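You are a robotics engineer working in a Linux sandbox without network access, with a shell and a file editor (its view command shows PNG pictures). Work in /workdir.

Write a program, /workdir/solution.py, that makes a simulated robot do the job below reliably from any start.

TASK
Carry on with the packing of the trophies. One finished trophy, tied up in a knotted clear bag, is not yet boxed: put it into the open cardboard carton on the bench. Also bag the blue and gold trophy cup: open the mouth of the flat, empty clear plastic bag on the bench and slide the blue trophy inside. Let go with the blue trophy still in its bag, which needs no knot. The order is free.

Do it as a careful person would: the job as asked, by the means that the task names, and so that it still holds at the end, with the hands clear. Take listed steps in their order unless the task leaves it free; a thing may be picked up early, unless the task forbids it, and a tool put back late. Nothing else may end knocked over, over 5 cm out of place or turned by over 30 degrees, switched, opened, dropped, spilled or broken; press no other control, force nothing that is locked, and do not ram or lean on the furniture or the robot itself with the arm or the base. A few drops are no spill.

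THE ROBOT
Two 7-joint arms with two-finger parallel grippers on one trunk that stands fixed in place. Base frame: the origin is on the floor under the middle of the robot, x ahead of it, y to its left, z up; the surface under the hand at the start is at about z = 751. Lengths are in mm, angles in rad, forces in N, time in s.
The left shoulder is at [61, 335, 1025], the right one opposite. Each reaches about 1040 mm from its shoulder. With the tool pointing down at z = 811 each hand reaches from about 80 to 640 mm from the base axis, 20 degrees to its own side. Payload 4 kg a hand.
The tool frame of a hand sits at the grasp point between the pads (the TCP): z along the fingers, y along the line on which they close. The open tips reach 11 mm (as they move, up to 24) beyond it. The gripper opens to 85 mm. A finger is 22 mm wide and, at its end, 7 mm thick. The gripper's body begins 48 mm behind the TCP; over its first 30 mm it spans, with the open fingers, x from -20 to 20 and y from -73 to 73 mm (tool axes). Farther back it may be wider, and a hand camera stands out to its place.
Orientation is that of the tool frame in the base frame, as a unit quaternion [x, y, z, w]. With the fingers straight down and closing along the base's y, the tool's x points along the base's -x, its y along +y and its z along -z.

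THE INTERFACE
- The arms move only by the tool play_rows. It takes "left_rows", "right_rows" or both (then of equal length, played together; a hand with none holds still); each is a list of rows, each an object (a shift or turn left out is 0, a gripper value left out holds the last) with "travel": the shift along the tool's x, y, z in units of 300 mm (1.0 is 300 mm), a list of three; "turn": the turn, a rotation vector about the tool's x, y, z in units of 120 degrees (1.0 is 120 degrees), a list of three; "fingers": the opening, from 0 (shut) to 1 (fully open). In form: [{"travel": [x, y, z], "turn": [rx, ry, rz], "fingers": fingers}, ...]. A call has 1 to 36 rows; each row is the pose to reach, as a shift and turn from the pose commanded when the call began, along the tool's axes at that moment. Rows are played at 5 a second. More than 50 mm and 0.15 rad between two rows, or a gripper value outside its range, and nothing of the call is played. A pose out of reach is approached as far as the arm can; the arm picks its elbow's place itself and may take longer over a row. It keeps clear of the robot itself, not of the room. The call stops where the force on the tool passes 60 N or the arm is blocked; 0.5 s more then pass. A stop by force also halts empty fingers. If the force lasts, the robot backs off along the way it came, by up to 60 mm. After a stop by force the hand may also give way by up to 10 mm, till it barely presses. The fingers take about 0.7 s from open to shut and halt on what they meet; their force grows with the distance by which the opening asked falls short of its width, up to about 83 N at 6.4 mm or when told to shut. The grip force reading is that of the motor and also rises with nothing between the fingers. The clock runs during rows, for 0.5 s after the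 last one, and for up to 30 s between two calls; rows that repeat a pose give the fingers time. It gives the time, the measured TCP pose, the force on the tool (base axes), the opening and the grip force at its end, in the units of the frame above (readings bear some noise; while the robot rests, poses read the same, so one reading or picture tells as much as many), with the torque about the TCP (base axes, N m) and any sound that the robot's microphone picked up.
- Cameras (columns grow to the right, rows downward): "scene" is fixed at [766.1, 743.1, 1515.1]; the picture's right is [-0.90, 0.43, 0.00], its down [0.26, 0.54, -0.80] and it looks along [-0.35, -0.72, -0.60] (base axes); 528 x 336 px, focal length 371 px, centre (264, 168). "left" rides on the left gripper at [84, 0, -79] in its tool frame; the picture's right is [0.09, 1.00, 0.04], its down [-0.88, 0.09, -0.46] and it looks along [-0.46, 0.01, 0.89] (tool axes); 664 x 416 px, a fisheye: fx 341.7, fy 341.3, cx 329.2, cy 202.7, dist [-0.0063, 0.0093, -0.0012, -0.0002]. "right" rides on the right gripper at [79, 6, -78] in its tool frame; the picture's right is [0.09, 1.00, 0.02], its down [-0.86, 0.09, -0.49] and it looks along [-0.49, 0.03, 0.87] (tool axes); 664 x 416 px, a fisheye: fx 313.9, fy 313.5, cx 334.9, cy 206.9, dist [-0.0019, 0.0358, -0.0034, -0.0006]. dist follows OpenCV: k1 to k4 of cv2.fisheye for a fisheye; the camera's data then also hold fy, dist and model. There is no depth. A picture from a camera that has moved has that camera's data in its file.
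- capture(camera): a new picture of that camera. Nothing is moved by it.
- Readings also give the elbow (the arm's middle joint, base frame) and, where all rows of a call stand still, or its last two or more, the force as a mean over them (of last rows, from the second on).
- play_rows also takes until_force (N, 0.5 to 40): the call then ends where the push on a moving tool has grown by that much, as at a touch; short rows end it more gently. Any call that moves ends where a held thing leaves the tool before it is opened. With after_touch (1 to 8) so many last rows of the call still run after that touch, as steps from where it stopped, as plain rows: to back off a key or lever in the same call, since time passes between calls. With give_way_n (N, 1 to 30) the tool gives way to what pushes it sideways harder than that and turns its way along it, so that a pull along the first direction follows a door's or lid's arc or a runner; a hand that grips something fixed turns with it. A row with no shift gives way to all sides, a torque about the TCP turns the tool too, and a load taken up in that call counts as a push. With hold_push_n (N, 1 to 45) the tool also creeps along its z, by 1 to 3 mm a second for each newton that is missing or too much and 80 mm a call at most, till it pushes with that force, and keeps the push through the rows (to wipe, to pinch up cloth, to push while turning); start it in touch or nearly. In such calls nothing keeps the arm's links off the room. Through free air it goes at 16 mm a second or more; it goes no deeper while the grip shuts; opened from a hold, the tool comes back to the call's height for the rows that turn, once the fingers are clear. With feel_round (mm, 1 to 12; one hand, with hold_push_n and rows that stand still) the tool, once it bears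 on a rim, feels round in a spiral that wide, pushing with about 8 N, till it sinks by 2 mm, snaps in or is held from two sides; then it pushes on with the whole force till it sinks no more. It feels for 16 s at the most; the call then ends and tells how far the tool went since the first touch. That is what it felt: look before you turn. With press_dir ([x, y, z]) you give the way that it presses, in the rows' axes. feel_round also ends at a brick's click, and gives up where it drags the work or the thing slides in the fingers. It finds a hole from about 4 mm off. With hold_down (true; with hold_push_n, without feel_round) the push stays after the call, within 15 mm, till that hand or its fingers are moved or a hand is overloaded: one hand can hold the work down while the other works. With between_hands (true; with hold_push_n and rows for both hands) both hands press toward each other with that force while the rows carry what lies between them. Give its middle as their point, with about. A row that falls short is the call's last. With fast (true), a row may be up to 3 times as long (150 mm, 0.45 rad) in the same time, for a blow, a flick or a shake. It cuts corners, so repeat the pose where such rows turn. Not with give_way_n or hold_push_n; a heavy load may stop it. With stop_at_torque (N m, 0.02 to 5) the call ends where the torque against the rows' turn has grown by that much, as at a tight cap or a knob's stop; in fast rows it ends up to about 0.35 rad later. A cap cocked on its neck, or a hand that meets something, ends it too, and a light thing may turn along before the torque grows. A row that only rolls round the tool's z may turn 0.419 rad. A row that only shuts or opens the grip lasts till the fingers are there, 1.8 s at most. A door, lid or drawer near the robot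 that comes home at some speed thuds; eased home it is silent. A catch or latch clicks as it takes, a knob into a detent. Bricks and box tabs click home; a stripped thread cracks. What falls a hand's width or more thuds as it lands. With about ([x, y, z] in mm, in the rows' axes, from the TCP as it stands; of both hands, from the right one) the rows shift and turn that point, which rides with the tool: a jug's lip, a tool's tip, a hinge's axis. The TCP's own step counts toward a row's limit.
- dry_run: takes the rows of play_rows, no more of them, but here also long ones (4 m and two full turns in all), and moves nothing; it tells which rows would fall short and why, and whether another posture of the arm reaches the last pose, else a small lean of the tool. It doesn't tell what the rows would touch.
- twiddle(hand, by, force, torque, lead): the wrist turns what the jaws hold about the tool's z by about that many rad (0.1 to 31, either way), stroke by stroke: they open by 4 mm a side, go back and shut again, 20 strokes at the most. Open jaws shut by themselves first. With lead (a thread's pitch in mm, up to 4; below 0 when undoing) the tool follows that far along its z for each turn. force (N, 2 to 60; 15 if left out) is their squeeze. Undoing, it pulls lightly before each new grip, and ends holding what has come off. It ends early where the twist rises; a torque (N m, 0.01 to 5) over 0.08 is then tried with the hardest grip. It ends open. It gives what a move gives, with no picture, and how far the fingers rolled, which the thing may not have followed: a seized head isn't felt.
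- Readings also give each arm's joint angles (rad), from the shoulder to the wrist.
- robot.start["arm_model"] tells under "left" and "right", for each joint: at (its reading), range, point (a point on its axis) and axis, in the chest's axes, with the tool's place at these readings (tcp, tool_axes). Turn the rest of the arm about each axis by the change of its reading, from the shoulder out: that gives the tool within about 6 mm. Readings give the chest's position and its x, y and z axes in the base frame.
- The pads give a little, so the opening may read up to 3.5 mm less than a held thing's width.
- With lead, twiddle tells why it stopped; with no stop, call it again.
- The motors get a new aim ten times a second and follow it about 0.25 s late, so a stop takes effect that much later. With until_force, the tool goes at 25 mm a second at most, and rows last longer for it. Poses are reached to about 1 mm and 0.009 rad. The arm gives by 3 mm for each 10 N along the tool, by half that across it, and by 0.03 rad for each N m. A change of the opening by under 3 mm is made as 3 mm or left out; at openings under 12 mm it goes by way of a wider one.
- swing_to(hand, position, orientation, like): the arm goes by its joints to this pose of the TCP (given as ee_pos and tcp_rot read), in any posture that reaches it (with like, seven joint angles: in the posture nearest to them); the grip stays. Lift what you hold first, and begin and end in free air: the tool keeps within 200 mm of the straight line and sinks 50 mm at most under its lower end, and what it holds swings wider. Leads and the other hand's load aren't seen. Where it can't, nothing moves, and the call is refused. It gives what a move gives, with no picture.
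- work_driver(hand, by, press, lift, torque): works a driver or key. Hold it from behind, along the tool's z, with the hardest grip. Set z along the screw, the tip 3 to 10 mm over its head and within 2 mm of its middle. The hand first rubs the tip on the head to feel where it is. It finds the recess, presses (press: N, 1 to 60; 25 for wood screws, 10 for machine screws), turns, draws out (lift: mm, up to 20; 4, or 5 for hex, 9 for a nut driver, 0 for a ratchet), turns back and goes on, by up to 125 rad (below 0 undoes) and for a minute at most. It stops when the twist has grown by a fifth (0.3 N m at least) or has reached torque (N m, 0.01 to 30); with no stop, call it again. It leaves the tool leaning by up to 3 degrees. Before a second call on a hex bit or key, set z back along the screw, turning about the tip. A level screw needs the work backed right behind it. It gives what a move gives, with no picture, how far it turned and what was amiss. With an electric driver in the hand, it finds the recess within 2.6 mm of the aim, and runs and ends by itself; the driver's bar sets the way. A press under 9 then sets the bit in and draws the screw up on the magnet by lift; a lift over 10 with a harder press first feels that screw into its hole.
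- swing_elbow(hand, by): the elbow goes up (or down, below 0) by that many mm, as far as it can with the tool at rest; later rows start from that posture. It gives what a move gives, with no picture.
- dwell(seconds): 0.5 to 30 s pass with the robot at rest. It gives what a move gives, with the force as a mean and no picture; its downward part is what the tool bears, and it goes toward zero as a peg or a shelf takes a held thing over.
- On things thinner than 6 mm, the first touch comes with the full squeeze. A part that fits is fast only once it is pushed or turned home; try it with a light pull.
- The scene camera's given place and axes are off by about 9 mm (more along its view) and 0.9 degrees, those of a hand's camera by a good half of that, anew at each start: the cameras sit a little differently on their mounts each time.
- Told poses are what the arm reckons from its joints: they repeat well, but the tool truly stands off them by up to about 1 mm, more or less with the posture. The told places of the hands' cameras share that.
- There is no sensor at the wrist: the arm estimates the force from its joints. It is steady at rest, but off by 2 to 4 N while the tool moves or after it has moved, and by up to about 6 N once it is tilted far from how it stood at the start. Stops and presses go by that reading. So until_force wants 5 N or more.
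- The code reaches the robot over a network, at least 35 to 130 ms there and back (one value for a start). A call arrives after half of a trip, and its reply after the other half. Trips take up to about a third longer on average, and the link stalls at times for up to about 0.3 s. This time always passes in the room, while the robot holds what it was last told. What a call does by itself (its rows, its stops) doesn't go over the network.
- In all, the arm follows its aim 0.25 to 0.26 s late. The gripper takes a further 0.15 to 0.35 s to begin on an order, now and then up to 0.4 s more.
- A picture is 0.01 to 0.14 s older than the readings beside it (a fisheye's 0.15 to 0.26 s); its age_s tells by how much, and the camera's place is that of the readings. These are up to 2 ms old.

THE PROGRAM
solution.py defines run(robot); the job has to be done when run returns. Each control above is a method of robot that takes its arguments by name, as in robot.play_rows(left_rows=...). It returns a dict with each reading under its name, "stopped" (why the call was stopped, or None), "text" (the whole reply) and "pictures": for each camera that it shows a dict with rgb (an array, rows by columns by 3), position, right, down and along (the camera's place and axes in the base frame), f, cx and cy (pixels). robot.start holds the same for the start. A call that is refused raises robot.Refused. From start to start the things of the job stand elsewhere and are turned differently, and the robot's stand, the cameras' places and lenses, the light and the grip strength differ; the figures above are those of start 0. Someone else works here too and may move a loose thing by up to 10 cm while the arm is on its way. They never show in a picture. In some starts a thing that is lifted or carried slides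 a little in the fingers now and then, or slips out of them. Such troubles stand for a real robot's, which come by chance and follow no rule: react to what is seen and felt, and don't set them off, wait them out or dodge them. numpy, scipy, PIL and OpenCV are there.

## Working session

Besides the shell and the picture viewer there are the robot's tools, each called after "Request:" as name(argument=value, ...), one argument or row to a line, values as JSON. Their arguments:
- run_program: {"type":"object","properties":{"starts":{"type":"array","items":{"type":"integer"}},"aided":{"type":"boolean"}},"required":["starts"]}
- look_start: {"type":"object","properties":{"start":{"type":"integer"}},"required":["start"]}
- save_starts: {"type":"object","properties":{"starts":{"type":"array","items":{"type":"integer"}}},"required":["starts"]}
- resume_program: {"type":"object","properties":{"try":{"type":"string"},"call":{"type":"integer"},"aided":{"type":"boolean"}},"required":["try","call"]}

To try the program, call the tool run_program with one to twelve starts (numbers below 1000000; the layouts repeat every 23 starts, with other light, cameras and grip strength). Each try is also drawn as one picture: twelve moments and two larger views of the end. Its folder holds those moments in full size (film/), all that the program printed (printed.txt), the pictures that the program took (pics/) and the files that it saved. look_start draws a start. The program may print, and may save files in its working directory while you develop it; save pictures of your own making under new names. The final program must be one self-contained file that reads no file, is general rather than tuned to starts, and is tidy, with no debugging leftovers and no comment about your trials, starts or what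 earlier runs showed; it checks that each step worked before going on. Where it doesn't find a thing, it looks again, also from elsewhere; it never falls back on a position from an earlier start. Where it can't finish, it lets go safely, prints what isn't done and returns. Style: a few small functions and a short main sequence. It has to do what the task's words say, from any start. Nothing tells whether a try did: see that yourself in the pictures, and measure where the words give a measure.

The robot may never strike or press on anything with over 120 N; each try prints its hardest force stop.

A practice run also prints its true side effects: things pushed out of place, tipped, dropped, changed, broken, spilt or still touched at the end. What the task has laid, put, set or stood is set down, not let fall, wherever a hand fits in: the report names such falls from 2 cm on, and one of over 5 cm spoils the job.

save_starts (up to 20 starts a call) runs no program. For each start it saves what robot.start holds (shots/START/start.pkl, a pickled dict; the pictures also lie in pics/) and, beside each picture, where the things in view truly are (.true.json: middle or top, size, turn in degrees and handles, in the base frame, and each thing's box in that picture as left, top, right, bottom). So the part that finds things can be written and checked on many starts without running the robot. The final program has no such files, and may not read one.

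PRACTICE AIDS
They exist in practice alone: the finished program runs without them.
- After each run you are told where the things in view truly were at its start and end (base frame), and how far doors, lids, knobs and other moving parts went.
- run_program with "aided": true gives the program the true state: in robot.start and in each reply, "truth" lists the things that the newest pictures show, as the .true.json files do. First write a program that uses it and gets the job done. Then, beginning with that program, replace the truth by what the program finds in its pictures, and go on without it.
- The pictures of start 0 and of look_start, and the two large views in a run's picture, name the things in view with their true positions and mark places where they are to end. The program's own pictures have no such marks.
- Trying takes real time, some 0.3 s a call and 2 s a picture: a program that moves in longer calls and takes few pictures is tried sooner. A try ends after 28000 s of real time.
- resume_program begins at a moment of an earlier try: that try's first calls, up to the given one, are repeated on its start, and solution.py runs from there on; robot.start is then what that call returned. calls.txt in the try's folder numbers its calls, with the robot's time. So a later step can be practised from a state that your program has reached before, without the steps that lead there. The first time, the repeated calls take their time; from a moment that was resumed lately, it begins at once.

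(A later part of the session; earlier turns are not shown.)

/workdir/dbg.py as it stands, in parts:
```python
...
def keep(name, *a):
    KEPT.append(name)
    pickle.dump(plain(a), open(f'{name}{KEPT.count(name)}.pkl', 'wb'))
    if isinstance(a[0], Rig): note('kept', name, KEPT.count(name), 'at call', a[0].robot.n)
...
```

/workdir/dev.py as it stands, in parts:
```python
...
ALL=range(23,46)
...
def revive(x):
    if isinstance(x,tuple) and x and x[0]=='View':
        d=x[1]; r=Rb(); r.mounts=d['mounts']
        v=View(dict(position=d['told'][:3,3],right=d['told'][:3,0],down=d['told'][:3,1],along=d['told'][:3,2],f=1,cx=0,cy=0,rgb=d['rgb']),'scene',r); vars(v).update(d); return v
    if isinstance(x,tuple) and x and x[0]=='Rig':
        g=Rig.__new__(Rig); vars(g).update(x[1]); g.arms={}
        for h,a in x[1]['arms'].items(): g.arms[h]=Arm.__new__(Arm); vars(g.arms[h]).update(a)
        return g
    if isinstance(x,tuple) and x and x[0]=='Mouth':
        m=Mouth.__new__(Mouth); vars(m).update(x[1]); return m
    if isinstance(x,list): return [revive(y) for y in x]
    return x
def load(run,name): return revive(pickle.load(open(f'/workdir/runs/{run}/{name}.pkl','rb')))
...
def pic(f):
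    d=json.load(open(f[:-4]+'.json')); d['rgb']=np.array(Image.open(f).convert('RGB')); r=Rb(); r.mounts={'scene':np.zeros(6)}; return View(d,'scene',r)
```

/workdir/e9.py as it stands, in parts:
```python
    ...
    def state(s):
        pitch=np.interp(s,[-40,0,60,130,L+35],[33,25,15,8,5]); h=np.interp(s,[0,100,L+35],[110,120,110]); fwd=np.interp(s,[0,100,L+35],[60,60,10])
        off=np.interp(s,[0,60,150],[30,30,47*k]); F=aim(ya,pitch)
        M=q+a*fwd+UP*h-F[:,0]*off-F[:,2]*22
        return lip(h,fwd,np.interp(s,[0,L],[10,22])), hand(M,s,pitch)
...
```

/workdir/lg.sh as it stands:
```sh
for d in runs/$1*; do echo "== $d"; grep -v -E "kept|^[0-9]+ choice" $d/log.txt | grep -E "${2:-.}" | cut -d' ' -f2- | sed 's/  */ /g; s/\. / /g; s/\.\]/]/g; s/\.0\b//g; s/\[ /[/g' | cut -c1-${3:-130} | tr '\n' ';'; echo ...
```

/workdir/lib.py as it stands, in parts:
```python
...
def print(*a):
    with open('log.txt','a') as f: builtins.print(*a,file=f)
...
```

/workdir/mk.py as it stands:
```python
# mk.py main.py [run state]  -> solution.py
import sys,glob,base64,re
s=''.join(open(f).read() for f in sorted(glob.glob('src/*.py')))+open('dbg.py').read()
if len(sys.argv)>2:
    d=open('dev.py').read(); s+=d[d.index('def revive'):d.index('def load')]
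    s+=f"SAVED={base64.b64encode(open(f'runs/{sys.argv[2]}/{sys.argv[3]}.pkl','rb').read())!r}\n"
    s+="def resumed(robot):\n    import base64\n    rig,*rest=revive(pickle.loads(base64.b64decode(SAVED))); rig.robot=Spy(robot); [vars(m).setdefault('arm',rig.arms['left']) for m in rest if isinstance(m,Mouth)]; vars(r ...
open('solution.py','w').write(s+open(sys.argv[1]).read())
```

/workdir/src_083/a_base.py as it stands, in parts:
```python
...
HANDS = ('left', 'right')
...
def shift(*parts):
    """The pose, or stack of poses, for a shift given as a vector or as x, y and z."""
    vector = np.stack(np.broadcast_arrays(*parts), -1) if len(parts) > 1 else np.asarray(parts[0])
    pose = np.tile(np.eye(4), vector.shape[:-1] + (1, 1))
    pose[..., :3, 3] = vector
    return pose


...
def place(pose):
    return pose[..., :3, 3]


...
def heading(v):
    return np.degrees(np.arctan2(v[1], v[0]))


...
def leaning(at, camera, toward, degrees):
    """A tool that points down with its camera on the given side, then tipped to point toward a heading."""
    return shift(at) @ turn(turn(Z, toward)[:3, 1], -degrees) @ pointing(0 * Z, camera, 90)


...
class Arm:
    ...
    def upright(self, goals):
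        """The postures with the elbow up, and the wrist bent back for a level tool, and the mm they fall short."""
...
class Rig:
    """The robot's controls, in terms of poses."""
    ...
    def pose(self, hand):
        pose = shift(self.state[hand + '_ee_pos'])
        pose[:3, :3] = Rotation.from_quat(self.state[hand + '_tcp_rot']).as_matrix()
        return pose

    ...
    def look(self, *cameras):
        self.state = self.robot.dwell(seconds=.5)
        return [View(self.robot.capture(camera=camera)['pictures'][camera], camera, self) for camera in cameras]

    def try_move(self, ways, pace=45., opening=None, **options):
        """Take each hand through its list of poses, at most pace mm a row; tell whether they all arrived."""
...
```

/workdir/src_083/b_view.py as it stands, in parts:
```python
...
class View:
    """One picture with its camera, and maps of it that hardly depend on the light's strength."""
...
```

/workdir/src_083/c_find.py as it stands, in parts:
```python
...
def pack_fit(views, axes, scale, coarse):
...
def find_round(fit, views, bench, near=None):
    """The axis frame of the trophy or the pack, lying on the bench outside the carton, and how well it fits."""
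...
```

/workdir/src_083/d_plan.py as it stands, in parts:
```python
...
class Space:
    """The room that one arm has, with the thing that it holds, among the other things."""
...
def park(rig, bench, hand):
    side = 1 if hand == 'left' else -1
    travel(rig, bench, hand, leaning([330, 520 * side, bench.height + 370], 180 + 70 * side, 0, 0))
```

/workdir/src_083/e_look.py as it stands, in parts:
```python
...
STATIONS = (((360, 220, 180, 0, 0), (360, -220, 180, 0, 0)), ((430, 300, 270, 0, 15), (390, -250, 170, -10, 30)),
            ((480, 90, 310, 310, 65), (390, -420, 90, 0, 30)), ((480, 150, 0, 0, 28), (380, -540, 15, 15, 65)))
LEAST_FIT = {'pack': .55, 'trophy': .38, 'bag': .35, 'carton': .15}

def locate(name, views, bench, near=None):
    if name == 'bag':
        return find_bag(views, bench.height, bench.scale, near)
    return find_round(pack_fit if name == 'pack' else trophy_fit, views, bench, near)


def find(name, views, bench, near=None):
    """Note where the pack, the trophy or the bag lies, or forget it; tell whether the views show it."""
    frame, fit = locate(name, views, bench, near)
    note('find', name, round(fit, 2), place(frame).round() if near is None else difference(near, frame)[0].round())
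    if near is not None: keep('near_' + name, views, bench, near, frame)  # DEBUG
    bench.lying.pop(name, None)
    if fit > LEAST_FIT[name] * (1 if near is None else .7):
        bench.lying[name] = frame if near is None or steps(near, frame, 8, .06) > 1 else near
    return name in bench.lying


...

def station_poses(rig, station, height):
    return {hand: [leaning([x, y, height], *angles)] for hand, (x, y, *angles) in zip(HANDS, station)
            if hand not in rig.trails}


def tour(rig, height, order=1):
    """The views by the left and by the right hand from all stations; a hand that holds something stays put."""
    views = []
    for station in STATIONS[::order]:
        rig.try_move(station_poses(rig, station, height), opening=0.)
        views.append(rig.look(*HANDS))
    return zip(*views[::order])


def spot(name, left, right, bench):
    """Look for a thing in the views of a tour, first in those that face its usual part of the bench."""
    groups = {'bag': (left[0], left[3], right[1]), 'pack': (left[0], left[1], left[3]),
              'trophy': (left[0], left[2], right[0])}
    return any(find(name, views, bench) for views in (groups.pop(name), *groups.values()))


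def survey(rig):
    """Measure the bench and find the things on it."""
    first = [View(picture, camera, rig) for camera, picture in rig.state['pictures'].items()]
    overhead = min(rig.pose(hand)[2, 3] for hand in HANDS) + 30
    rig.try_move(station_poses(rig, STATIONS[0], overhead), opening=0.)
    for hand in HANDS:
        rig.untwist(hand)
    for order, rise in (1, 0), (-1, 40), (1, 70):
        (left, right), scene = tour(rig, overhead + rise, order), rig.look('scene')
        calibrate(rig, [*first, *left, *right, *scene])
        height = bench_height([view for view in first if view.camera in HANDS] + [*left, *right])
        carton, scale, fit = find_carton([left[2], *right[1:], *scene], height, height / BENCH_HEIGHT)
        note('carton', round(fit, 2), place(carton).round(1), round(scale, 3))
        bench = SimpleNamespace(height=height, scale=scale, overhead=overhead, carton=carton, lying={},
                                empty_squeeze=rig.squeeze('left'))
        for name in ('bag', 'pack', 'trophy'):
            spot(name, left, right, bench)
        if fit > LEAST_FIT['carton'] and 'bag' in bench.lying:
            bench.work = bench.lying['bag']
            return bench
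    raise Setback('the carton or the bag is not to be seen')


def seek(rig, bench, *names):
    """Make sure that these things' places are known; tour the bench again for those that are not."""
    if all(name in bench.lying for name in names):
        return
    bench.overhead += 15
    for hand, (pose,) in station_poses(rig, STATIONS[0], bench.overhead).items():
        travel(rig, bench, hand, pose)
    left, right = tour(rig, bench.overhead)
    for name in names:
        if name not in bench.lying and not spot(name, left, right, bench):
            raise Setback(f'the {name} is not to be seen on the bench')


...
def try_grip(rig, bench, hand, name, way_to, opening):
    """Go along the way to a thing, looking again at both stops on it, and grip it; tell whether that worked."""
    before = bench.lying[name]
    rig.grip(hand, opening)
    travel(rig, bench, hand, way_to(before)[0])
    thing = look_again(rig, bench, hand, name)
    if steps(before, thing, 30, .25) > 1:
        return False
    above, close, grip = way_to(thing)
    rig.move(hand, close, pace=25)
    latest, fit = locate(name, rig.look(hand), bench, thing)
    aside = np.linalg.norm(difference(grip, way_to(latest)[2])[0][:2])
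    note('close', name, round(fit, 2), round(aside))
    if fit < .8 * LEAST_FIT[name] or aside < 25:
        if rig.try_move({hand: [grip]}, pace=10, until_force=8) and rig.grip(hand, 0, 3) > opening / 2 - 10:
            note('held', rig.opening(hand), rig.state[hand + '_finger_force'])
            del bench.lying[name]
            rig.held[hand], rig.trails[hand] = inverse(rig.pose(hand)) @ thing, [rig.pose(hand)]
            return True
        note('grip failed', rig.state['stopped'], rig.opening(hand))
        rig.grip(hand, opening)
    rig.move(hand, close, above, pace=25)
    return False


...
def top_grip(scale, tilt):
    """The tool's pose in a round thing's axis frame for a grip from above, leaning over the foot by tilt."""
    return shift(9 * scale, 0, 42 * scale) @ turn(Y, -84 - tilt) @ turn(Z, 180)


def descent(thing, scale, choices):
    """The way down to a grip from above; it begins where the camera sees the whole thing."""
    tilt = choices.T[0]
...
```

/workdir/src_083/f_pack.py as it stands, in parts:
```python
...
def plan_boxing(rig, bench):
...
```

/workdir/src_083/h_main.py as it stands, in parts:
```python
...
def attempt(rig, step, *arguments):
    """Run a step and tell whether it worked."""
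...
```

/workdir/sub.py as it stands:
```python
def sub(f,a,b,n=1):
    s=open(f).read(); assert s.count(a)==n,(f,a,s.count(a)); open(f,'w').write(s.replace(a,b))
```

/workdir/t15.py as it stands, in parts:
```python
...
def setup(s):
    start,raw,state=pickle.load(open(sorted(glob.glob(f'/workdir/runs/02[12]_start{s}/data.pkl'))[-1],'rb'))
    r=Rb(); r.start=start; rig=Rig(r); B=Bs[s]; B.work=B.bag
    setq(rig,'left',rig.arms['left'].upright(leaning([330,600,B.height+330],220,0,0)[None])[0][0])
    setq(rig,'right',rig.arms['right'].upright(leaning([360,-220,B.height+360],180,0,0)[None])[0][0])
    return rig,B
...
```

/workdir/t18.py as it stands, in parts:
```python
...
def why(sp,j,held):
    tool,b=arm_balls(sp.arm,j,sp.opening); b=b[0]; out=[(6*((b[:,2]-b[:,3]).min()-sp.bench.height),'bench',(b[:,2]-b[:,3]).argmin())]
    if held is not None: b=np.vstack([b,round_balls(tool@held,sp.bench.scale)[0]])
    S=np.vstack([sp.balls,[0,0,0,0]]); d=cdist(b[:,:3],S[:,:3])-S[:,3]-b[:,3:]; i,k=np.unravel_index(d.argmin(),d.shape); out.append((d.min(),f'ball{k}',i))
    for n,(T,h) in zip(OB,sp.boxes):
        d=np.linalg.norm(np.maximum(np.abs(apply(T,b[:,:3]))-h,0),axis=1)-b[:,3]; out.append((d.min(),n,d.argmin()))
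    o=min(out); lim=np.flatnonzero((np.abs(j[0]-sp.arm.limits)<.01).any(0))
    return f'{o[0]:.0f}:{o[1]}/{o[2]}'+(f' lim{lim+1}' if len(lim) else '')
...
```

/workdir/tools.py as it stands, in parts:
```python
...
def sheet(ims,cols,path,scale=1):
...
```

```bash
cd /workdir && cat t15.py | head -30; python - <<'E'
from sub import sub
sub('src/e_look.py','''    """The tool's pose in a round thing's axis frame for a grip from above, leaning over the foot by tilt."""
    return shift(9 * scale, 0, 42 * scale) @''','''    """The tool's pose in a round thing's axis frame for a grip from above, leaning over the foot by tilt.

    The fingertips come right down to the bench, since the pack is widest just above it.
    """
    height = 2 + 19 * np.cos(np.radians(tilt)) + 11 * np.abs(np.sin(np.radians(tilt)))
    return shift(height - 22 * scale, 0, 41 * scale) @''')
E
cat > t50.py <<'E'
from t18 import *
for s in [int(a) for a in sys.argv[1:]] or ALL:
    rig,B=setup(s); B.lying=dict(bag=B.bag,trophy=B.trophy,pack=B.pack)
    q=rig.arms['left'].upright(leaning([330, 520, B.height + 370], 250, 0, 0)[None])[0][0]; rig.state=dict(rig.state); rig.state['left_joint angles']=q
    print(s,round(B.scale,2),place(B.pack)[:2].round().astype(int),int(heading(B.pack[:,2])),end=' ')
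    plan_boxing(rig,B); print()
E
(for g in "23 24 25 26 27 28 29 30 31 32 33" "34 35 36 37 38 39 40 41 42 43 44 45"; do OMP_NUM_THREADS=1 python t50.py $g > /tmp/t50_${g:0:2}.txt 2>&1 & done; wait; cat /tmp/t50_{23,34}.txt | sed 's/  */ /g')
```

```text
from dev import *
Bs=pickle.load(open('v/bench.pkl','rb'))
def setq(rig,h,q,o=0):
    T=rig.arms[h].forward(q[None])[0][0]; rig.state=dict(rig.state); rig.state.update({h+'_joint angles':q,h+'_ee_pos':place(T),h+'_tcp_rot':Rotation.from_matrix(T[:3,:3]).as_quat(),h+'_opening':o})
def setup(s):
    start,raw,state=pickle.load(open(sorted(glob.glob(f'/workdir/runs/02[12]_start{s}/data.pkl'))[-1],'rb'))
    r=Rb(); r.start=start; rig=Rig(r); B=Bs[s]; B.work=B.bag
    setq(rig,'left',rig.arms['left'].upright(leaning([330,600,B.height+330],220,0,0)[None])[0][0])
    setq(rig,'right',rig.arms['right'].upright(leaning([360,-220,B.height+360],180,0,0)[None])[0][0])
    return rig,B
if __name__=='__main__':
  for s in ALL:
    rig,B=setup(s); t0=time.time()
    for rel in (0,1):
        if rel: B.pack=axis_frame(B.bag@shift(-285*B.scale,20,0)@turn(Z,-90),B.scale)
        c,g=plan_boxing(rig,B); grip,way=boxing_way(rig,B,c[None]); 
        print(s,rel,c.round(),round(g,1),Space(rig,B,'right',70).trace(way,inverse(grip))[:,0].round(),round(time.time()-t0,1),flush=True)
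        if g>10: break
23 1.0 [359 291] -95 [ 2 181 0 1 -1 0 4 28 12 12] 19 13 16 19:carton/30 
24 1.13 [379 371] -82 [ 14 180 0 2 -1 1 3 -4 3 19] 21 13 16 21:carton/30 
25 1.13 [367 352] -73 [ 11 182 -5 1 -1 -1 2 -9 -4 17] 21 13 16 21:carton/30 
26 1.11 [400 346] -95 [ 5 179 5 -1 -1 2 -5 18 5 22] 20 13 17 20:carton/35 
27 1.1 [555 432] -95 [ 40 -15 31 -18 -8 3 -1 108 18 33] 15 13 16 15:carton/30 lim[4] 
28 1.1 [388 263] -79 [ 5 180 2 1 -1 0 -1 -6 -2 9] 21 13 17 21:carton/30 
29 1.11 [387 395] -86 [ 19 181 -12 1 -1 3 -10 2 7 22] 21 12 16 21:carton/35 
30 1.13 [306 282] -72 [ 1 181 -4 1 -1 0 1 9 15 13] 21 13 17 21:carton/30 
31 1.13 [369 336] -74 [ 6 1 1 1 1 -1 1 -4 9 20] 21 14 17 21:carton/35 
32 0.99 [378 310] -94 [ 0 181 5 0 -1 0 7 14 11 15] 18 13 16 18:carton/30 
33 1.14 [384 392] -73 [ 25 181 12 -2 1 5 -4 33 -22 31] 19 13 16 19:carton/30 
34 1.09 [333 343] -86 [ 2 179 8 0 -1 1 4 65 3 14] 20 13 17 20:carton/30 
35 0.98 [309 330] -62 [ 15 182 2 1 -1 0 1 4 -6 29] 18 11 15 18:carton/35 
36 0.99 [337 274] -66 [ 1 180 -15 1 -1 0 -7 66 -35 12] 18 13 16 18:carton/35 
37 1.13 [327 362] -69 [ 19 182 -25 1 -2 2 -3 25 14 24] 20 13 16 20:carton/35 
38 1.13 [400 284] -72 [ 17 178 10 -1 -1 1 -7 5 -14 26] 21 12 16 21:carton/35 
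39 1.1 [410 299] -91 [ 12 180 1 2 -1 1 4 -18 -8 17] 21 12 16 21:carton/30 
40 0.99 [370 246] -90 [ 15 180 -8 1 -1 -1 -8 4 21 23] 18 12 15 18:carton/35 
41 0.99 [387 213] -93 [ 3 181 3 1 -1 0 7 -5 -11 1] 18 13 16 18:carton/35 
42 1.13 [318 373] -76 [ 9 1 -5 2 1 0 1 -9 5 16] 21 13 16 21:carton/35 
43 1.01 [306 321] -72 [14 1 -2 1 1 0 -4 -2 3 24] 19 11 15 19:carton/35 
44 1.14 [361 337] -67 [ 21 -1 -7 -5 10 14 -13 87 49 15] 11 15 16 11:carton/8 
45 0.98 [388 272] -74 [ 14 180 -1 1 -1 0 -2 2 -14 18] 18 11 15 18:carton/35 
```

```bash
cd /workdir && for d in runs/0[5-8]*; do [ -f $d/log.txt ] && grep -m1 -H "find pack" $d/log.txt; done | sed 's/runs.//; s/.log.txt:[0-9]* find pack//; s/_start/:/' | awk '{print $1,$2}' | sort -k2 -n | tr '\n' ';'; echo; bash lg.sh 080_start99 . 100;  bash lg.sh 080_start92 "find|SET|held|close" 100
```

```text
080:99 0.53;061:28 0.6;070:28 0.61;068:38 0.68;080:110 0.69;070:30 0.7;070:41 0.7;068:30 0.71;058:35 0.72;066:30 0.72;070:43 0.72;068:36 0.74;080:111 0.74;056:35 0.75;070:40 0.78;080:114 0.78;061:40 0.79;080:101 0.79;070:23 0.8;080:104 0.81;066:32 0.82;068:39 0.82;070:27 0.83;070:42 0.83;066:27 0.84;068:27 0.84;080:106 0.84;056:24 0.85;058:24 0.85;066:24 0.85;068:24 0.85;068:34 0.85;070:25 0.85;070:44 0.85;080:92 0.85;061:24 0.86;080:96 0.86;056:31 0.87;061:31 0.87;066:29 0.87;068:29 0.87;068:37 0.87;058:31 0.88;070:31 0.88;080:102 0.88;061:26 0.89;070:26 0.89;061:33 0.91;066:33 0.91;068:33 0.92;
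== runs/080_start99
carton 0.37 [581 -649.7 854.2] 1.138;find bag 0.73 [645 2 854];find pack 0.53 [305 289 884];find pack 0.42 [303 288 884];find pack 0.55 [300 298 884];find trophy 0.6 [320 -282 884];find pack 0.54 [306 288 884];find pack 0.43 [302 288 884];find pack 0.54 [300 298 884];SETBACK the pack is not to be seen on the bench 81;SETBACK the left arm has no clear way 109.4;SETBACK the left arm has no clear way 113.2;30];find bag 0.79 [0 0 0];pinch 40 [24 -5] (1.3, 3.2) 0.4 88;30];find trophy 0.57 [-0 2 -4];close trophy 0.33 16;held 3.6 83;in hand [5.3 1.2 -2.5 0.5 -1 ] 0.22 foot [[1 -1 -2]];feed -25 True (0.4, [-0, 0, -1]) (3.2, [-1, 0, 1]);feed 35 True (0.4, [-0, -1, -1]) (3.2, [-2, 1, 1]);feed 85 True (0.4, [1, 1, -2]) (3.2, [-2, 0, 0]);feed 135 True (0.4, [1, 0, 0]) (3.2, [-3, 1, -1]);feed 185 True (0.4, [-0, -1, -1]) (3.2, [-2, -0, -0]);feed 235 True (0.4, [2, -1, -1]) (3.2, [-4, 1, -1]);bare 0;STOP call 130 play_rows row 5 (right hand): the force on the tool changed by as much as [-0.3, -0.1,;end bare 0.006;
== runs/080_start92
find bag 0.8 [654 24 752];find pack 0.85 [377 297 778];find trophy 0.56 [396 -218 778];find pack 0.98 [0 -7 2];close pack 0.87 11;held 49.9 59.1;STOP call 36 play_rows row 7 (right hand): the held thing left the tool; the commanded [0, -0.6, -1.;SETBACK the right hand did not get there (stopped in row 7 (right hand): the held thing left the too;find pack 0.82 [375 274 778];find pack 0.99 [0 -6 4];close pack 0.88 12;held 50.9 59.9;STOP call 80 swing_to ght hand): the held thing left the tool; the commanded pose is n [0.5, -1.1, -;SETBACK the right arm was stopped (stopped (right hand): the held thing left the tool; the commanded;find pack 0.48 [639 616 778];find pack 0.46 [639 617 778];find pack 0.45 [628 618 778];SETBACK the pack is not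 to be seen on the bench 201.2;find bag 0.85 [0 1 0];find trophy 0.6 [-0 3 -2];close trophy 0.37 3;held 4.5 58.7;
```

```bash
cd /workdir && ls runs/080_start99/pics | grep png | head -30 | tr '\n' ' '; ls runs/080_start92/pics | grep png | tr '\n' ' '; cat > t51.py <<'E'
from dev import *
ims=[]
for run,names in (('080_start99',None),('080_start92',None)):
    fs=sorted(glob.glob(f'runs/{run}/pics/*_left.png'))
    print([os.path.basename(f) for f in fs])
E
python t51.py
```

```text
000_left.png 000_right.png 000_scene.png 007_left.png 008_right.png 012_left.png 013_right.png 017_left.png 018_right.png 021_left.png 022_right.png 025_scene.png 039_left.png 040_right.png 044_left.png 045_right.png 049_left.png 050_right.png 053_left.png 054_right.png 088_left.png 101_left.png 113_right.png 117_right.png 126_left.png 127_right.png 131_left.png 132_right.png 135_left.png 136_right.png 000_left.png 000_right.png 000_scene.png 006_left.png 007_right.png 011_left.png 012_right.png 015_left.png 016_right.png 020_left.png 021_right.png 023_scene.png 037_right.png 041_right.png 062_left.png 063_right.png 067_left.png 068_right.png 072_left.png 073_right.png 076_left.png 077_right.png 092_right.png 095_right.png 116_left.png 117_right.png 120_left.png 121_right.png 125_left.png 126_right.png 129_left.png 130_right.png 153_left.png 162_left.png 176_right.png 179_right.png 188_left.png 189_right.png 192_left.png 193_right.png 197_left.png 198_right.png 201_left.png 202_right.png 205_left.png 206_right.png 209_left.png 210_right.png 216_left.png 217_right.png 220_left.png 221_right.png 224_left.png 225_right.png 228_left.png 229_right.png 233_left.png 234_right.png 237_left.png 238_right.png 241_left.png 242_right.png 244_right.png 254_left.png ['000_left.png', '007_left.png', '012_left.png',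 '017_left.png', '021_left.png', '039_left.png', '044_left.png', '049_left.png', '053_left.png', '088_left.png', '101_left.png', '126_left.png', '131_left.png', '135_left.png', '140_left.png', '144_left.png', '148_left.png', '153_left.png', '166_left.png']
['000_left.png', '006_left.png', '011_left.png', '015_left.png', '020_left.png', '062_left.png', '067_left.png', '072_left.png', '076_left.png', '116_left.png', '120_left.png', '125_left.png', '129_left.png', '153_left.png', '162_left.png', '188_left.png', '192_left.png', '197_left.png', '201_left.png', '205_left.png', '209_left.png', '216_left.png', '220_left.png', '224_left.png', '228_left.png', '233_left.png', '237_left.png', '241_left.png', '254_left.png']
```

```bash
cd /workdir && cat > t51.py <<'E'
from dev import *
ims=[]
for run,names in (('080_start99',['007','012','021']),('080_start92',['116','120','129'])):
    for n in names: ims.append(pic(f'runs/{run}/pics/{n}_left.png').rgb)
sheet(ims,3,'v/s.png',.75)
E
python t51.py
```

```text
(no output)
```

View /workdir/v/s.png

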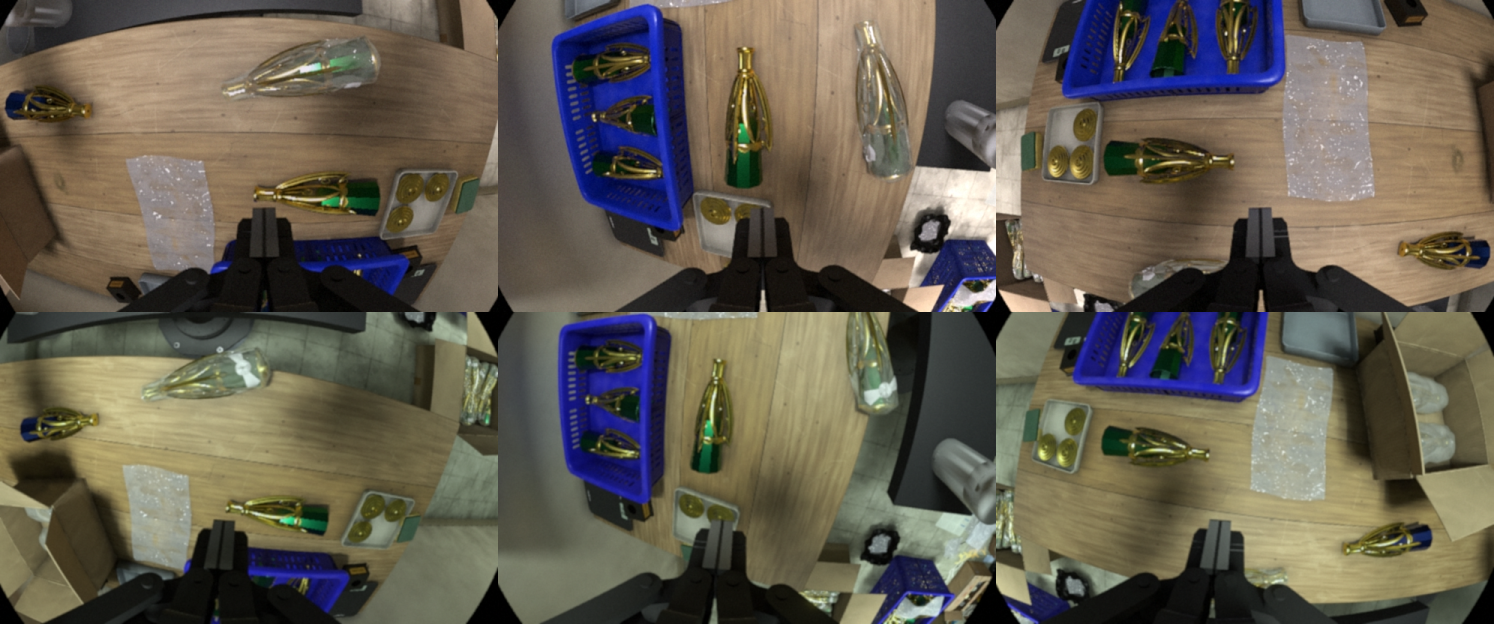

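```bash
cd /workdir && cat > t52.py <<'E'
from dev import *
def tour_views(run,first=0):
    d=f'runs/{run}'; pk=sorted(glob.glob(d+'/state1.pkl')+glob.glob(d+'/above1.pkl'))
    rig,B=load(run,os.path.basename(pk[0])[:-4])[:2]; out={}
    for h in HANDS:
        out[h]=[]
        for f,st in zip(sorted(glob.glob(f'{d}/pics/*_{h}.png'))[1:5],STATIONS):
            j=json.load(open(f[:-4]+'.json')); j['rgb']=np.array(Image.open(f).convert('RGB'))
            x,y,*a=st[HANDS.index(h)]; T=leaning([x,y,0],*a); T[2,3]=j['position'][2]-(T[:3,:3]@[82,0,-79])[2]
            rig.state={h+'_ee_pos':place(T),h+'_tcp_rot':Rotation.from_matrix(T[:3,:3]).as_quat(),h+'_opening':0}
            out[h].append(View(j,h,rig))
    return rig,B,out['left'],out['right']
if __name__=='__main__':
  for run in sys.argv[1:]:
    rig,B,L,R=tour_views(run); T,_=locate('pack',[L[0],L[1]],B); print(run,place(T).round(),[round(float(pack_fit([v],T[None],B.scale,.05)[0]),2) for v in L+R[:1]],end=' ')
    for g in ([L[0],L[1]],[L[0],L[1],R[0]]):
        def other(views,axes,k,c): return pack_fit(views,axes,k,c)-(np.linalg.norm(place(axes)-place(T),axis=1)<130)
        t0=time.time(); F,f=find_round(other,g,B); print('|',round(locate('pack',g,B)[1],2),round(f,2),place(F)[:2].round(),end=' ')
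    print(round(time.time()-t0))
E
(OMP_NUM_THREADS=1 python t52.py 080_start{99,110,111,114,92} > /tmp/a.txt 2>&1 & OMP_NUM_THREADS=1 python t52.py 070_start{28,30,41,43} 068_start38 > /tmp/b.txt 2>&1; wait; cat /tmp/a.txt /tmp/b.txt)
```

```text
080_start99 [305. 289. 884.] [0.63, 0.59, 0.0, 0.0, 0.3] | 0.61 0.3 [602. -29.] | 0.52 0.29 [188. 358.] 7
080_start110 [389. 190. 769.] [0.83, 0.71, 0.0, 0.1, 0.51] | 0.78 0.45 [ 639. -468.] | 0.83 0.34 [598. 688.] 7
080_start111 [319. 365. 879.] [0.83, 0.75, 0.0, 0.43, 0.41] | 0.79 0.43 [621. 138.] | 0.7 0.24 [620. 139.] 7
080_start114 [403. 286. 769.] [0.78, 0.82, 0.0, 0.67, 0.54] | 0.8 0.22 [678. 646.] | 0.76 0.23 [677. 647.] 7
080_start92 [376. 297. 778.] [0.9, 0.9, 0.0, 0.71, -0.04] | 0.9 0.54 [636. 615.] | 0.7 0.5 [629. 617.] 7
070_start28 [388. 264. 854.] [0.73, 0.54, 0.0, 0.48, 0.43] | 0.64 0.49 [726. 637.] | 0.55 0.38 [727. 637.] 7
070_start30 [306. 282. 883.] [0.82, 0.79, 0.0, 0.0, 0.35] | 0.8 0.32 [595. -29.] | 0.68 0.2 [194. 372.] 7
070_start41 [387. 212. 769.] [0.76, 0.7, 0.0, 0.6, 0.64] | 0.73 0.3 [606. 681.] | 0.76 0.39 [599. 685.] 7
070_start43 [305. 321. 783.] [0.83, 0.82, 0.0, 0.0, 0.57] | 0.83 0.52 [ 630. -729.] | 0.74 0.37 [ 658. -720.] 7
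068_start38 [399. 290. 876.] [0.74, 0.7, 0.0, 0.54, 0.22] | 0.72 0.34 [642. -45.] | 0.55 0.27 [640. -45.] 8
```

```bash
cd /workdir && for d in runs/0[4-8]*; do [ -f $d/log.txt ] && grep -H -B1 "close pack" $d/log.txt | grep "find pack"; done | sed 's/runs.//; s/.log.txt.[0-9]* find pack//; s/_start/:/' | awk '{print $1,$2}' | sort -k2 -n | tr '\n' ';'; echo; cat > t53.py <<'E'
from t18 import *
for run in ('080_start99','080_start102','080_start106'):
    rig,B=load(run,'state1'); print(run,B.height,B.overhead)
    for h,(p,) in station_poses(rig,STATIONS[0],B.overhead).items():
        print(h,[rig.arms[h].upright((shift(d*Z)@p)[None])[1].round() for d in (-45,-30,-15,0)], [why(Space(rig,B,h),rig.arms[h].upright((shift(d*Z)@p)[None])[0],None) for d in (-45,-30,-15,0)])
E
python t53.py; bash lg.sh 080_start102 "SET|find|held" 60;  bash lg.sh 080_start106 "SET|find|held" 60
```

```text
080:111 0.84;080:114 0.89;080:96 0.92;080:102 0.93;080:106 0.96;080:104 0.97;080:106 0.97;080:101 0.98;080:104 0.98;080:104 0.98;080:92 0.98;080:110 0.99;080:92 0.99;080:96 0.99;080:96 1.0;
080_start99 854.171555361595 1280.8
left [array([0.]), array([0.]), array([18.]), array([44.])] ['115:colL/0', '115:colL/0', '114:colL/0 lim[6]', '114:colL/0 lim[6]']
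right [array([0.]), array([0.]), array([17.]), array([43.])] ['115:colR/0', '115:colR/0', '114:colR/0 lim[6]', '114:colR/0 lim[6]']
080_start102 865.179461108929 1276.8
left [array([0.]), array([0.]), array([10.]), array([36.])] ['115:colL/0', '115:colL/0', '115:colL/0 lim[6]', '115:colL/0 lim[6]']
right [array([0.]), array([0.]), array([10.]), array([36.])] ['115:colR/0', '115:colR/0', '115:colR/0 lim[6]', '115:colR/0 lim[6]']
080_start106 854.627309674358 1263.9
left [array([0.]), array([0.]), array([0.]), array([14.])] ['115:colL/0', '115:colL/0', '115:colL/0', '114:colL/0 lim[6]']
right [array([0.]), array([0.]), array([0.]), array([14.])] ['115:colR/0', '115:colR/0', '115:colR/0', '114:colR/0 lim[6]']
== runs/080_start102
find bag 0.69 [726 134 865];find pack 0.88 [392 391 895];find trophy 0.55 [427 -175 895];find pack 0.93 [0 -5 4];held 54.7 43.2;STOP call 35 play_rows row 7 (right hand): the held thing le;SETBACK the right hand did not get there (stopped in row 7 (;SETBACK the left arm has no clear way 79.6;SETBACK the left arm has no clear way 83.6;find bag 0.81 [3 1 0];find trophy 0.6 [-0 1 -3];held 6.8 44.5;
== runs/080_start106
find bag 0.75 [659 94 855];find pack 0.84 [328 356 884];find trophy 0.54 [361 -212 884];find pack 0.96 [1 -3 5];held 35.9 78.8;STOP call 36 play_rows row 5 (right hand): the held thing le;SETBACK the right hand did not get there (stopped in row 5 (;find pack 0.84 [328 368 884];find pack 0.97 [1 -2 7];held 38 74.6;STOP call 77 play_rows row 5 (right hand): the held thing le;SETBACK the right hand did not get there (stopped in row 5 (;SETBACK the left arm has no clear way 158.1;find bag 0.77 [3 1 0];find bag 0.8 [-11 9 0];find trophy 0.62 [-0 1 -4];held 6.3 80.4;
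```

```bash
cd /workdir && python - <<'E'
from sub import sub
f='src/e_look.py'
sub(f,"LEAST_FIT = {'pack': .55, 'trophy': .38, 'bag': .35, 'carton': .15}","""HIGHEST = 1245.  # the wrist cannot point the tool down from any higher
LEAST_FIT = {'pack': .5, 'trophy': .38, 'bag': .35, 'carton': .15}
LEAST_CLOSE_FIT = {'pack': .58, 'trophy': .28, 'bag': .25}""")
sub(f,"if fit > LEAST_FIT[name] * (1 if near is None else .7):","if fit > (LEAST_FIT if near is None else LEAST_CLOSE_FIT)[name]:")
sub(f,"if fit < .8 * LEAST_FIT[name] or aside < 25:","if fit < LEAST_CLOSE_FIT[name] or aside < 25:")
sub(f,'''def station_poses(rig, station, height):
    return {hand: [leaning([x, y, height], *angles)]''','''def station_poses(rig, station, height, aside=0):
    return {hand: [leaning([x, y + aside, height], *angles)]''')
sub(f,"def tour(rig, height, order=1):","def tour(rig, height, aside, order=1):")
sub(f,"rig.try_move(station_poses(rig, station, height), opening=0.)","rig.try_move(station_poses(rig, station, height, aside), opening=0.)")
sub(f,"'pack': (left[0], left[1], left[3]),\n              'trophy'","'pack': left[:2], 'trophy'")
sub(f,"overhead = min(rig.pose(hand)[2, 3] for hand in HANDS) + 30","overhead = min(HIGHEST, *(rig.pose(hand)[2, 3] + 30 for hand in HANDS))")
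sub(f,'''    for order, rise in (1, 0), (-1, 40), (1, 70):
        (left, right), scene = tour(rig, overhead + rise, order), rig.look('scene')''','''    for aside, order in (0, 1), (30, -1), (-30, 1):
        (left, right), scene = tour(rig, overhead, aside, order), rig.look('scene')''')
sub(f,"overhead=overhead, carton=carton, lying={},","overhead=overhead, aside=30, carton=carton, lying={},")
sub(f,"    bench.overhead += 15\n","    bench.aside *= -1\n")
sub(f,"left, right = tour(rig, bench.overhead)","left, right = tour(rig, bench.overhead, bench.aside)")
sub('src/d_plan.py',"bench.height + 370], 180","bench.overhead - 20], 180")
E
cat > e30.py <<'E'

def run(robot):
    rig = Rig(robot); bench = survey(rig); keep('state', rig, bench)
    attempt(rig, box_pack, bench)
E
python mk.py e30.py
```

```text
(no output)
```

Request:
run_program(
  starts=[96,102,106,92,104,99,44,110],
  aided=true,
)

```text
start 96: the program ran to its end; ended at 107 s after 41 calls; force stops 0; side effects: packed is still touched; stock cup lies mostly off the cloth; picture: runs/084_start96/film.png
truly, at the start (base frame, mm): knotted trophy pack middle [547.0, 414.0, 859.0], turned 5.0 degrees; packing carton middle [931.0, -489.0, 911.0], turned -113.0 degrees; trophy cup middle [508.0, -109.0, 869.0], turned 66.0 degrees; clear plastic bag middle [839.0, 147.0, 836.0]
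truly, at the end (base frame, mm): knotted trophy pack middle [992.0, 33.0, 1133.0], turned -43.0 degrees; packing carton middle [931.0, -489.0, 911.0], turned -113.0 degrees; trophy cup middle [508.0, -109.0, 869.0], turned 66.0 degrees; clear plastic bag middle [839.0, 147.0, 836.0]; packing carton left flap middle [1009.0, -303.0, 1054.0], turned to 125.0 degrees (shut 0.0, open 125.0); trophy base middle [1091.0, -134.0, 859.0], turned -93.0 degrees; weighing tray middle [1124.0, 70.0, 855.0], turned -5.0 degrees; packing slip middle [1090.0, 32.0, 1443.0], its own corners [[1043.0, 113.0, 1443.0], [1029.0, -39.0, 1443.0], [1137.0, -49.0, 1443.0], [1151.0, 103.0, 1443.0]], 100% lying open; masking tape middle [1082.0, -164.0, 1456.0], turned -5.0 degrees; trophy cup middle [1030.0, 324.0, 878.0], turned 156.0 degrees; ink pad middle [1117.0, 216.0, 1451.0], turned -5.0 degrees; trophy lid middle [1159.0, 312.0, 882.0], turned 156.0 degrees
truly, parts that move: packing carton near flap turns from 0 (shut) to 140 (open) degrees: 140.1 at the start, 140.1 to 140.1 on the way, 140.1 at the end; packing carton right flap turns from 0 (shut) to 110 (open) degrees: 104 at the start, 104 to 104 on the way, 104 at the end; packing carton left flap turns from 0 (shut) to 125 (open) degrees: 125 at the start, 125 to 125 on the way, 125 at the end
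Setback: it found no way there; nothing moved

start 102: the program ran to its end; ended at 79 s after 36 calls; force stops 0; side effects: packed is still touched; stock cup lies mostly off the cloth; picture: runs/084_start102/film.png
truly, at the start (base frame, mm): knotted trophy pack middle [398.0, 394.0, 892.0], turned 9.0 degrees; packing carton middle [850.0, -436.0, 946.0], turned 43.0 degrees; trophy cup middle [427.0, -173.0, 902.0], turned 73.0 degrees; clear plastic bag middle [732.0, 134.0, 868.0]; packing carton rear flap middle [737.0, -314.0, 1112.0], turned to 96.0 degrees (shut 0.0, open 110.0)
truly, at the end (base frame, mm): knotted trophy pack middle [398.0, 402.0, 997.0], turned 6.0 degrees; packing carton middle [850.0, -436.0, 946.0], turned 43.0 degrees; trophy cup middle [427.0, -173.0, 902.0], turned 73.0 degrees; clear plastic bag middle [732.0, 134.0, 868.0]; trophy cup middle [609.0, 451.0, 902.0], turned -97.0 degrees; trophy lid middle [590.0, 697.0, 883.0], turned 15.0 degrees
truly, parts that move: packing carton rear flap turns from 0 (shut) to 110 (open) degrees: 96 at the start, 96 to 96 on the way, 96 at the end; packing carton left flap turns from 0 (shut) to 125 (open) degrees: 125.1 at the start, 125.1 to 125.1 on the way, 125.1 at the end; packing carton right flap turns from 0 (shut) to 110 (open) degrees: 104 at the start, 104 to 104 on the way, 104 at the end
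Setback: the right hand did not get there (out of reach)

start 106: the program ran to its end; ended at 78 s after 36 calls; force stops 0; side effects: packed is still touched; stock cup lies mostly off the cloth; picture: runs/084_start106/film.png
truly, at the start (base frame, mm): knotted trophy pack middle [333.0, 361.0, 881.0], turned 18.0 degrees; packing carton middle [903.0, -524.0, 934.0], turned -78.0 degrees; trophy cup middle [362.0, -211.0, 890.0], turned 92.0 degrees; clear plastic bag middle [664.0, 95.0, 857.0]
truly, at the end (base frame, mm): knotted trophy pack middle [334.0, 370.0, 881.0], turned 18.0 degrees; packing carton middle [903.0, -524.0, 934.0], turned -78.0 degrees; trophy cup middle [362.0, -211.0, 890.0], turned 92.0 degrees; clear plastic bag middle [664.0, 95.0, 857.0]; trophy cup middle [543.0, 408.0, 890.0], turned -78.0 degrees; trophy lid middle [538.0, 648.0, 872.0], turned -29.0 degrees; trophy lid middle [461.0, 692.0, 872.0], turned -29.0 degrees; lid tray middle [522.0, 709.0, 868.0], turned -29.0 degrees
truly, parts that move: packing carton near flap turns from 0 (shut) to 140 (open) degrees: 140.3 at the start, 140.3 to 140.3 on the way, 140.3 at the end; packing carton left flap turns from 0 (shut) to 125 (open) degrees: 125.1 at the start, 125.1 to 125.1 on the way, 125.1 at the end
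Setback: the right hand did not get there (stopped in row 4 (right hand): the held thing left the tool; the commanded pose is now the measured one)

start 92: the program ran to its end; ended at 110 s after 52 calls; force stops 0; side effects: stock cup lies mostly off the cloth; picture: runs/084_start92/film.png
truly, at the start (base frame, mm): knotted trophy pack middle [385.0, 300.0, 775.0], turned 3.0 degrees; packing carton middle [704.0, -302.0, 822.0], turned -83.0 degrees; trophy cup middle [397.0, -217.0, 783.0], turned 86.0 degrees; clear plastic bag middle [660.0, 24.0, 753.0]; packing carton near flap middle [512.0, -327.0, 944.0], turned to 140.1 degrees (shut 0.0, open 140.0); packing carton left flap middle [680.0, -119.0, 953.0], turned to 125.1 degrees (shut 0.0, open 125.0); trophy cup middle [585.0, 314.0, 783.0], turned -104.0 degrees
truly, at the end (base frame, mm): knotted trophy pack middle [699.0, -311.0, 781.0], turned -171.0 degrees; packing carton middle [704.0, -302.0, 822.0], turned -83.0 degrees; trophy cup middle [397.0, -217.0, 783.0], turned 86.0 degrees; clear plastic bag middle [660.0, 24.0, 753.0]; packing carton left flap middle [680.0, -119.0, 952.0], turned to 125.2 degrees (shut 0.0, open 125.0); packing carton rear flap middle [850.0, -283.0, 969.0], turned to 96.0 degrees (shut 0.0, open 110.0); packing carton near flap middle [512.0, -327.0, 944.0], turned to 140.2 degrees (shut 0.0, open 140.0); packing carton right flap middle [724.0, -462.0, 963.0], turned to 104.1 degrees (shut 0.0, open 110.0); masking tape middle [887.0, -257.0, 1320.0], turned -4.0 degrees; calculator middle [885.0, -409.0, 1318.0], turned -94.0 degrees; trophy lid middle [606.0, -195.0, 794.0], turned -60.0 degrees; bagged trophy middle [633.0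, -310.0, 780.0]; trophy cup middle [627.0, -312.0, 790.0], turned -60.0 degrees; bagged trophy middle [779.0, -290.0, 785.0]; packing slip middle [891.0, -78.0, 1309.0], its own corners [[847.0, -4.0, 1309.0], [837.0, -144.0, 1309.0], [935.0, -151.0, 1309.0], [946.0, -12.0, 1309.0]], 100% lying open; trophy lid middle [764.0, -175.0, 794.0], turned -102.0 degrees
truly, parts that move: packing carton near flap turns from 0 (shut) to 140 (open) degrees: 140.1 at the start, 140.1 to 140.2 on the way, 140.2 at the end; packing carton left flap turns from 0 (shut) to 125 (open) degrees: 125.1 at the start, 125.1 to 125.2 on the way, 125.2 at the end; packing carton right flap turns from 0 (shut) to 110 (open) degrees: 104 at the start, 104 to 104.1 on the way, 104.1 at the end; packing carton rear flap turns from 0 (shut) to 110 (open) degrees: 96 at the start, 96 to 96 on the way, 96 at the end

start 104: the program ran to its end; ended at 91 s after 42 calls; force stops 0; side effects: packed is still touched; stock cup lies mostly off the cloth; picture: runs/084_start104/film.png
truly, at the start (base frame, mm): knotted trophy pack middle [321.0, 344.0, 764.0], turned 13.0 degrees; packing carton middle [789.0, -457.0, 810.0], turned 5.0 degrees; trophy cup middle [396.0, -156.0, 772.0], turned 97.0 degrees; clear plastic bag middle [638.0, 126.0, 743.0]; packing carton left flap middle [610.0, -471.0, 937.0], turned to 125.0 degrees (shut 0.0, open 125.0)
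truly, at the end (base frame, mm): knotted trophy pack middle [321.0, 362.0, 764.0], turned 13.0 degrees; packing carton middle [789.0, -457.0, 810.0], turned 5.0 degrees; trophy cup middle [396.0, -156.0, 772.0], turned 97.0 degrees; clear plastic bag middle [638.0, 126.0, 743.0]; trophy cup middle [514.0, 391.0, 772.0], turned -74.0 degrees; trophy lid middle [478.0, 589.0, 756.0], turned 16.0 degrees; lid tray middle [505.0, 637.0, 752.0], turned 16.0 degrees; trophy lid middle [553.0, 610.0, 756.0], turned 16.0 degrees; trophy lid middle [457.0, 663.0, 756.0], turned 16.0 degrees
truly, parts that move: packing carton left flap turns from 0 (shut) to 125 (open) degrees: 125 at the start, 125 to 125 on the way, 125 at the end; packing carton rear flap turns from 0 (shut) to 110 (open) degrees: 96 at the start, 96 to 96 on the way, 96 at the end
Setback: the right hand did not get there (stopped in row 3 (right hand): the held thing left the tool; the commanded pose is now the measured one)

start 99: the program ran to its end; ended at 109 s after 52 calls; force stops 0; side effects: stock cup lies mostly off the cloth; picture: runs/084_start99/film.png
truly, at the start (base frame, mm): knotted trophy pack middle [311.0, 292.0, 880.0], turned 17.0 degrees; packing carton middle [579.0, -645.0, 934.0], turned -88.0 degrees; trophy cup middle [321.0, -282.0, 890.0], turned 69.0 degrees; clear plastic bag middle [650.0, 2.0, 856.0]; packing carton left flap middle [572.0, -436.0, 1082.0], turned to 125.1 degrees (shut 0.0, open 125.0); packing carton near flap middle [359.0, -653.0, 1073.0], turned to 140.2 degrees (shut 0.0, open 140.0)
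truly, at the end (base frame, mm): knotted trophy pack middle [576.0, -658.0, 889.0], turned -173.0 degrees; packing carton middle [579.0, -645.0, 934.0], turned -88.0 degrees; trophy cup middle [321.0, -282.0, 890.0], turned 69.0 degrees; clear plastic bag middle [650.0, 2.0, 856.0]; packing carton rear flap middle [746.0, -640.0, 1101.0], turned to 96.0 degrees (shut 0.0, open 110.0); packing carton left flap middle [572.0, -435.0, 1082.0], turned to 125.2 degrees (shut 0.0, open 125.0); packing carton right flap middle [586.0, -829.0, 1094.0], turned to 104.1 degrees (shut 0.0, open 110.0); packing carton near flap middle [359.0, -653.0, 1072.0], turned to 140.3 degrees (shut 0.0, open 140.0); bagged trophy middle [497.0, -646.0, 887.0]; trophy cup middle [491.0, -649.0, 897.0], turned -67.0 degrees; trophy lid middle [477.0, -515.0, 902.0], turned -67.0 degrees; bagged trophy middle [662.0, -640.0, 888.0]; trophy lid middle [649.0, -508.0, 902.0], turned -99.0 degrees; trophy cup middle [669.0, -641.0, 897.0], turned -99.0 degrees; trophy lid middle [556.0, 568.0, 871.0], turned -2.0 degrees; trophy base middle [903.0, -673.0, 1513.0], turned -92.0 degrees
truly, parts that move: packing carton left flap turns from 0 (shut) to 125 (open) degrees: 125.1 at the start, 125.1 to 125.2 on the way, 125.2 at the end; packing carton near flap turns from 0 (shut) to 140 (open) degrees: 140.2 at the start, 140.2 to 140.3 on the way, 140.3 at the end; packing carton rear flap turns from 0 (shut) to 110 (open) degrees: 96 at the start, 96 to 96 on the way, 96 at the end; packing carton right flap turns from 0 (shut) to 110 (open) degrees: 104 at the start, 104 to 104.1 on the way, 104.1 at the end

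start 44: the program ran to its end; ended at 88 s after 36 calls; force stops 0; side effects: packed is still touched; stock cup lies mostly off the cloth; picture: runs/084_start44/film.png
truly, at the start (base frame, mm): knotted trophy pack middle [366.0, 342.0, 892.0], turned 24.0 degrees; packing carton middle [797.0, -477.0, 946.0], turned 110.0 degrees; trophy cup middle [436.0, -228.0, 902.0], turned 111.0 degrees; clear plastic bag middle [708.0, 76.0, 868.0]; packing carton right flap middle [735.0, -304.0, 1107.0], turned to 104.0 degrees (shut 0.0, open 110.0)
truly, at the end (base frame, mm): knotted trophy pack middle [365.0, 353.0, 891.0], turned 25.0 degrees; packing carton middle [797.0, -477.0, 946.0], turned 110.0 degrees; trophy cup middle [436.0, -228.0, 902.0], turned 111.0 degrees; clear plastic bag middle [708.0, 76.0, 868.0]; trophy cup middle [590.0, 396.0, 902.0], turned -98.0 degrees; trophy lid middle [615.0, 646.0, 883.0], turned 27.0 degrees
truly, parts that move: packing carton right flap turns from 0 (shut) to 110 (open) degrees: 104 at the start, 104 to 104 on the way, 104 at the end; packing carton rear flap turns from 0 (shut) to 110 (open) degrees: 96 at the start, 96 to 96 on the way, 96 at the end
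Setback: the right hand did not get there (stopped in row 4 (right hand): the held thing left the tool; the commanded pose is now the measured one)

start 110: the program ran to its end; ended at 110 s after 52 calls; force stops 0; side effects: stock cup lies mostly off the cloth; picture: runs/084_start110/film.png
truly, at the start (base frame, mm): knotted trophy pack middle [398.0, 201.0, 764.0], turned 14.0 degrees; packing carton middle [626.0, -323.0, 811.0], turned -8.0 degrees; trophy cup middle [399.0, -290.0, 773.0], turned 104.0 degrees; clear plastic bag middle [664.0, -54.0, 743.0]; packing carton left flap middle [444.0, -296.0, 941.0], turned to 125.1 degrees (shut 0.0, open 125.0); packing carton rear flap middle [647.0, -178.0, 957.0], turned to 96.0 degrees (shut 0.0, open 110.0); packing carton near flap middle [598.0, -513.0, 932.0], turned to 140.3 degrees (shut 0.0, open 140.0); trophy lid middle [519.0, -242.0, 783.0], turned 0.0 degrees; trophy lid middle [501.0, -368.0, 783.0], turned 4.0 degrees; bagged trophy middle [633.0, -259.0, 777.0]; bagged trophy middle [614.0, -385.0, 777.0]; packing carton right flap middle [784.0, -346.0, 951.0], turned to 104.0 degrees (shut 0.0, open 110.0); trophy cup middle [635.0, -259.0, 779.0], turned 0.0 degrees; trophy cup middle [617.0, -385.0, 779.0], turned 4.0 degrees; trophy cup middle [594.0, 234.0, 773.0], turned -86.0 degrees
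truly, at the end (base frame, mm): knotted trophy pack middle [635.0, -330.0, 773.0], turned -95.0 degrees; packing carton middle [626.0, -323.0, 811.0], turned -8.0 degrees; trophy cup middle [399.0, -290.0, 773.0], turned 104.0 degrees; clear plastic bag middle [664.0, -54.0, 743.0]; packing carton rear flap middle [647.0, -178.0, 957.0], turned to 96.0 degrees (shut 0.0, open 110.0); packing carton left flap middle [444.0, -296.0, 941.0], turned to 125.2 degrees (shut 0.0, open 125.0); packing carton right flap middle [784.0, -346.0, 951.0], turned to 104.1 degrees (shut 0.0, open 110.0); packing carton near flap middle [598.0, -513.0, 932.0], turned to 140.4 degrees (shut 0.0, open 140.0); bagged trophy middle [634.0, -247.0, 771.0]; trophy lid middle [522.0, -220.0, 783.0], turned -28.0 degrees; bagged trophy middle [613.0, -393.0, 771.0]; trophy cup middle [638.0, -242.0, 779.0], turned -28.0 degrees; trophy lid middle [497.0, -385.0, 783.0], turned 12.0 degrees; masking tape middle [885.0, -337.0, 1305.0], turned -5.0 degrees; trophy cup middle [614.0, -398.0, 779.0], turned 12.0 degrees; packing slip middle [892.0, -158.0, 1294.0], its own corners [[849.0, -85.0, 1294.0], [836.0, -223.0, 1294.0], [934.0, -232.0, 1294.0], [947.0, -94.0, 1294.0]], 100% lying open
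truly, parts that move: packing carton left flap turns from 0 (shut) to 125 (open) degrees: 125.1 at the start, 125.1 to 125.2 on the way, 125.2 at the end; packing carton rear flap turns from 0 (shut) to 110 (open) degrees: 96 at the start, 96 to 96 on the way, 96 at the end; packing carton near flap turns from 0 (shut) to 140 (open) degrees: 140.3 at the start, 140.3 to 140.4 on the way, 140.4 at the end; packing carton right flap turns from 0 (shut) to 110 (open) degrees: 104 at the start, 104 to 104.1 on the way, 104.1 at the end
```

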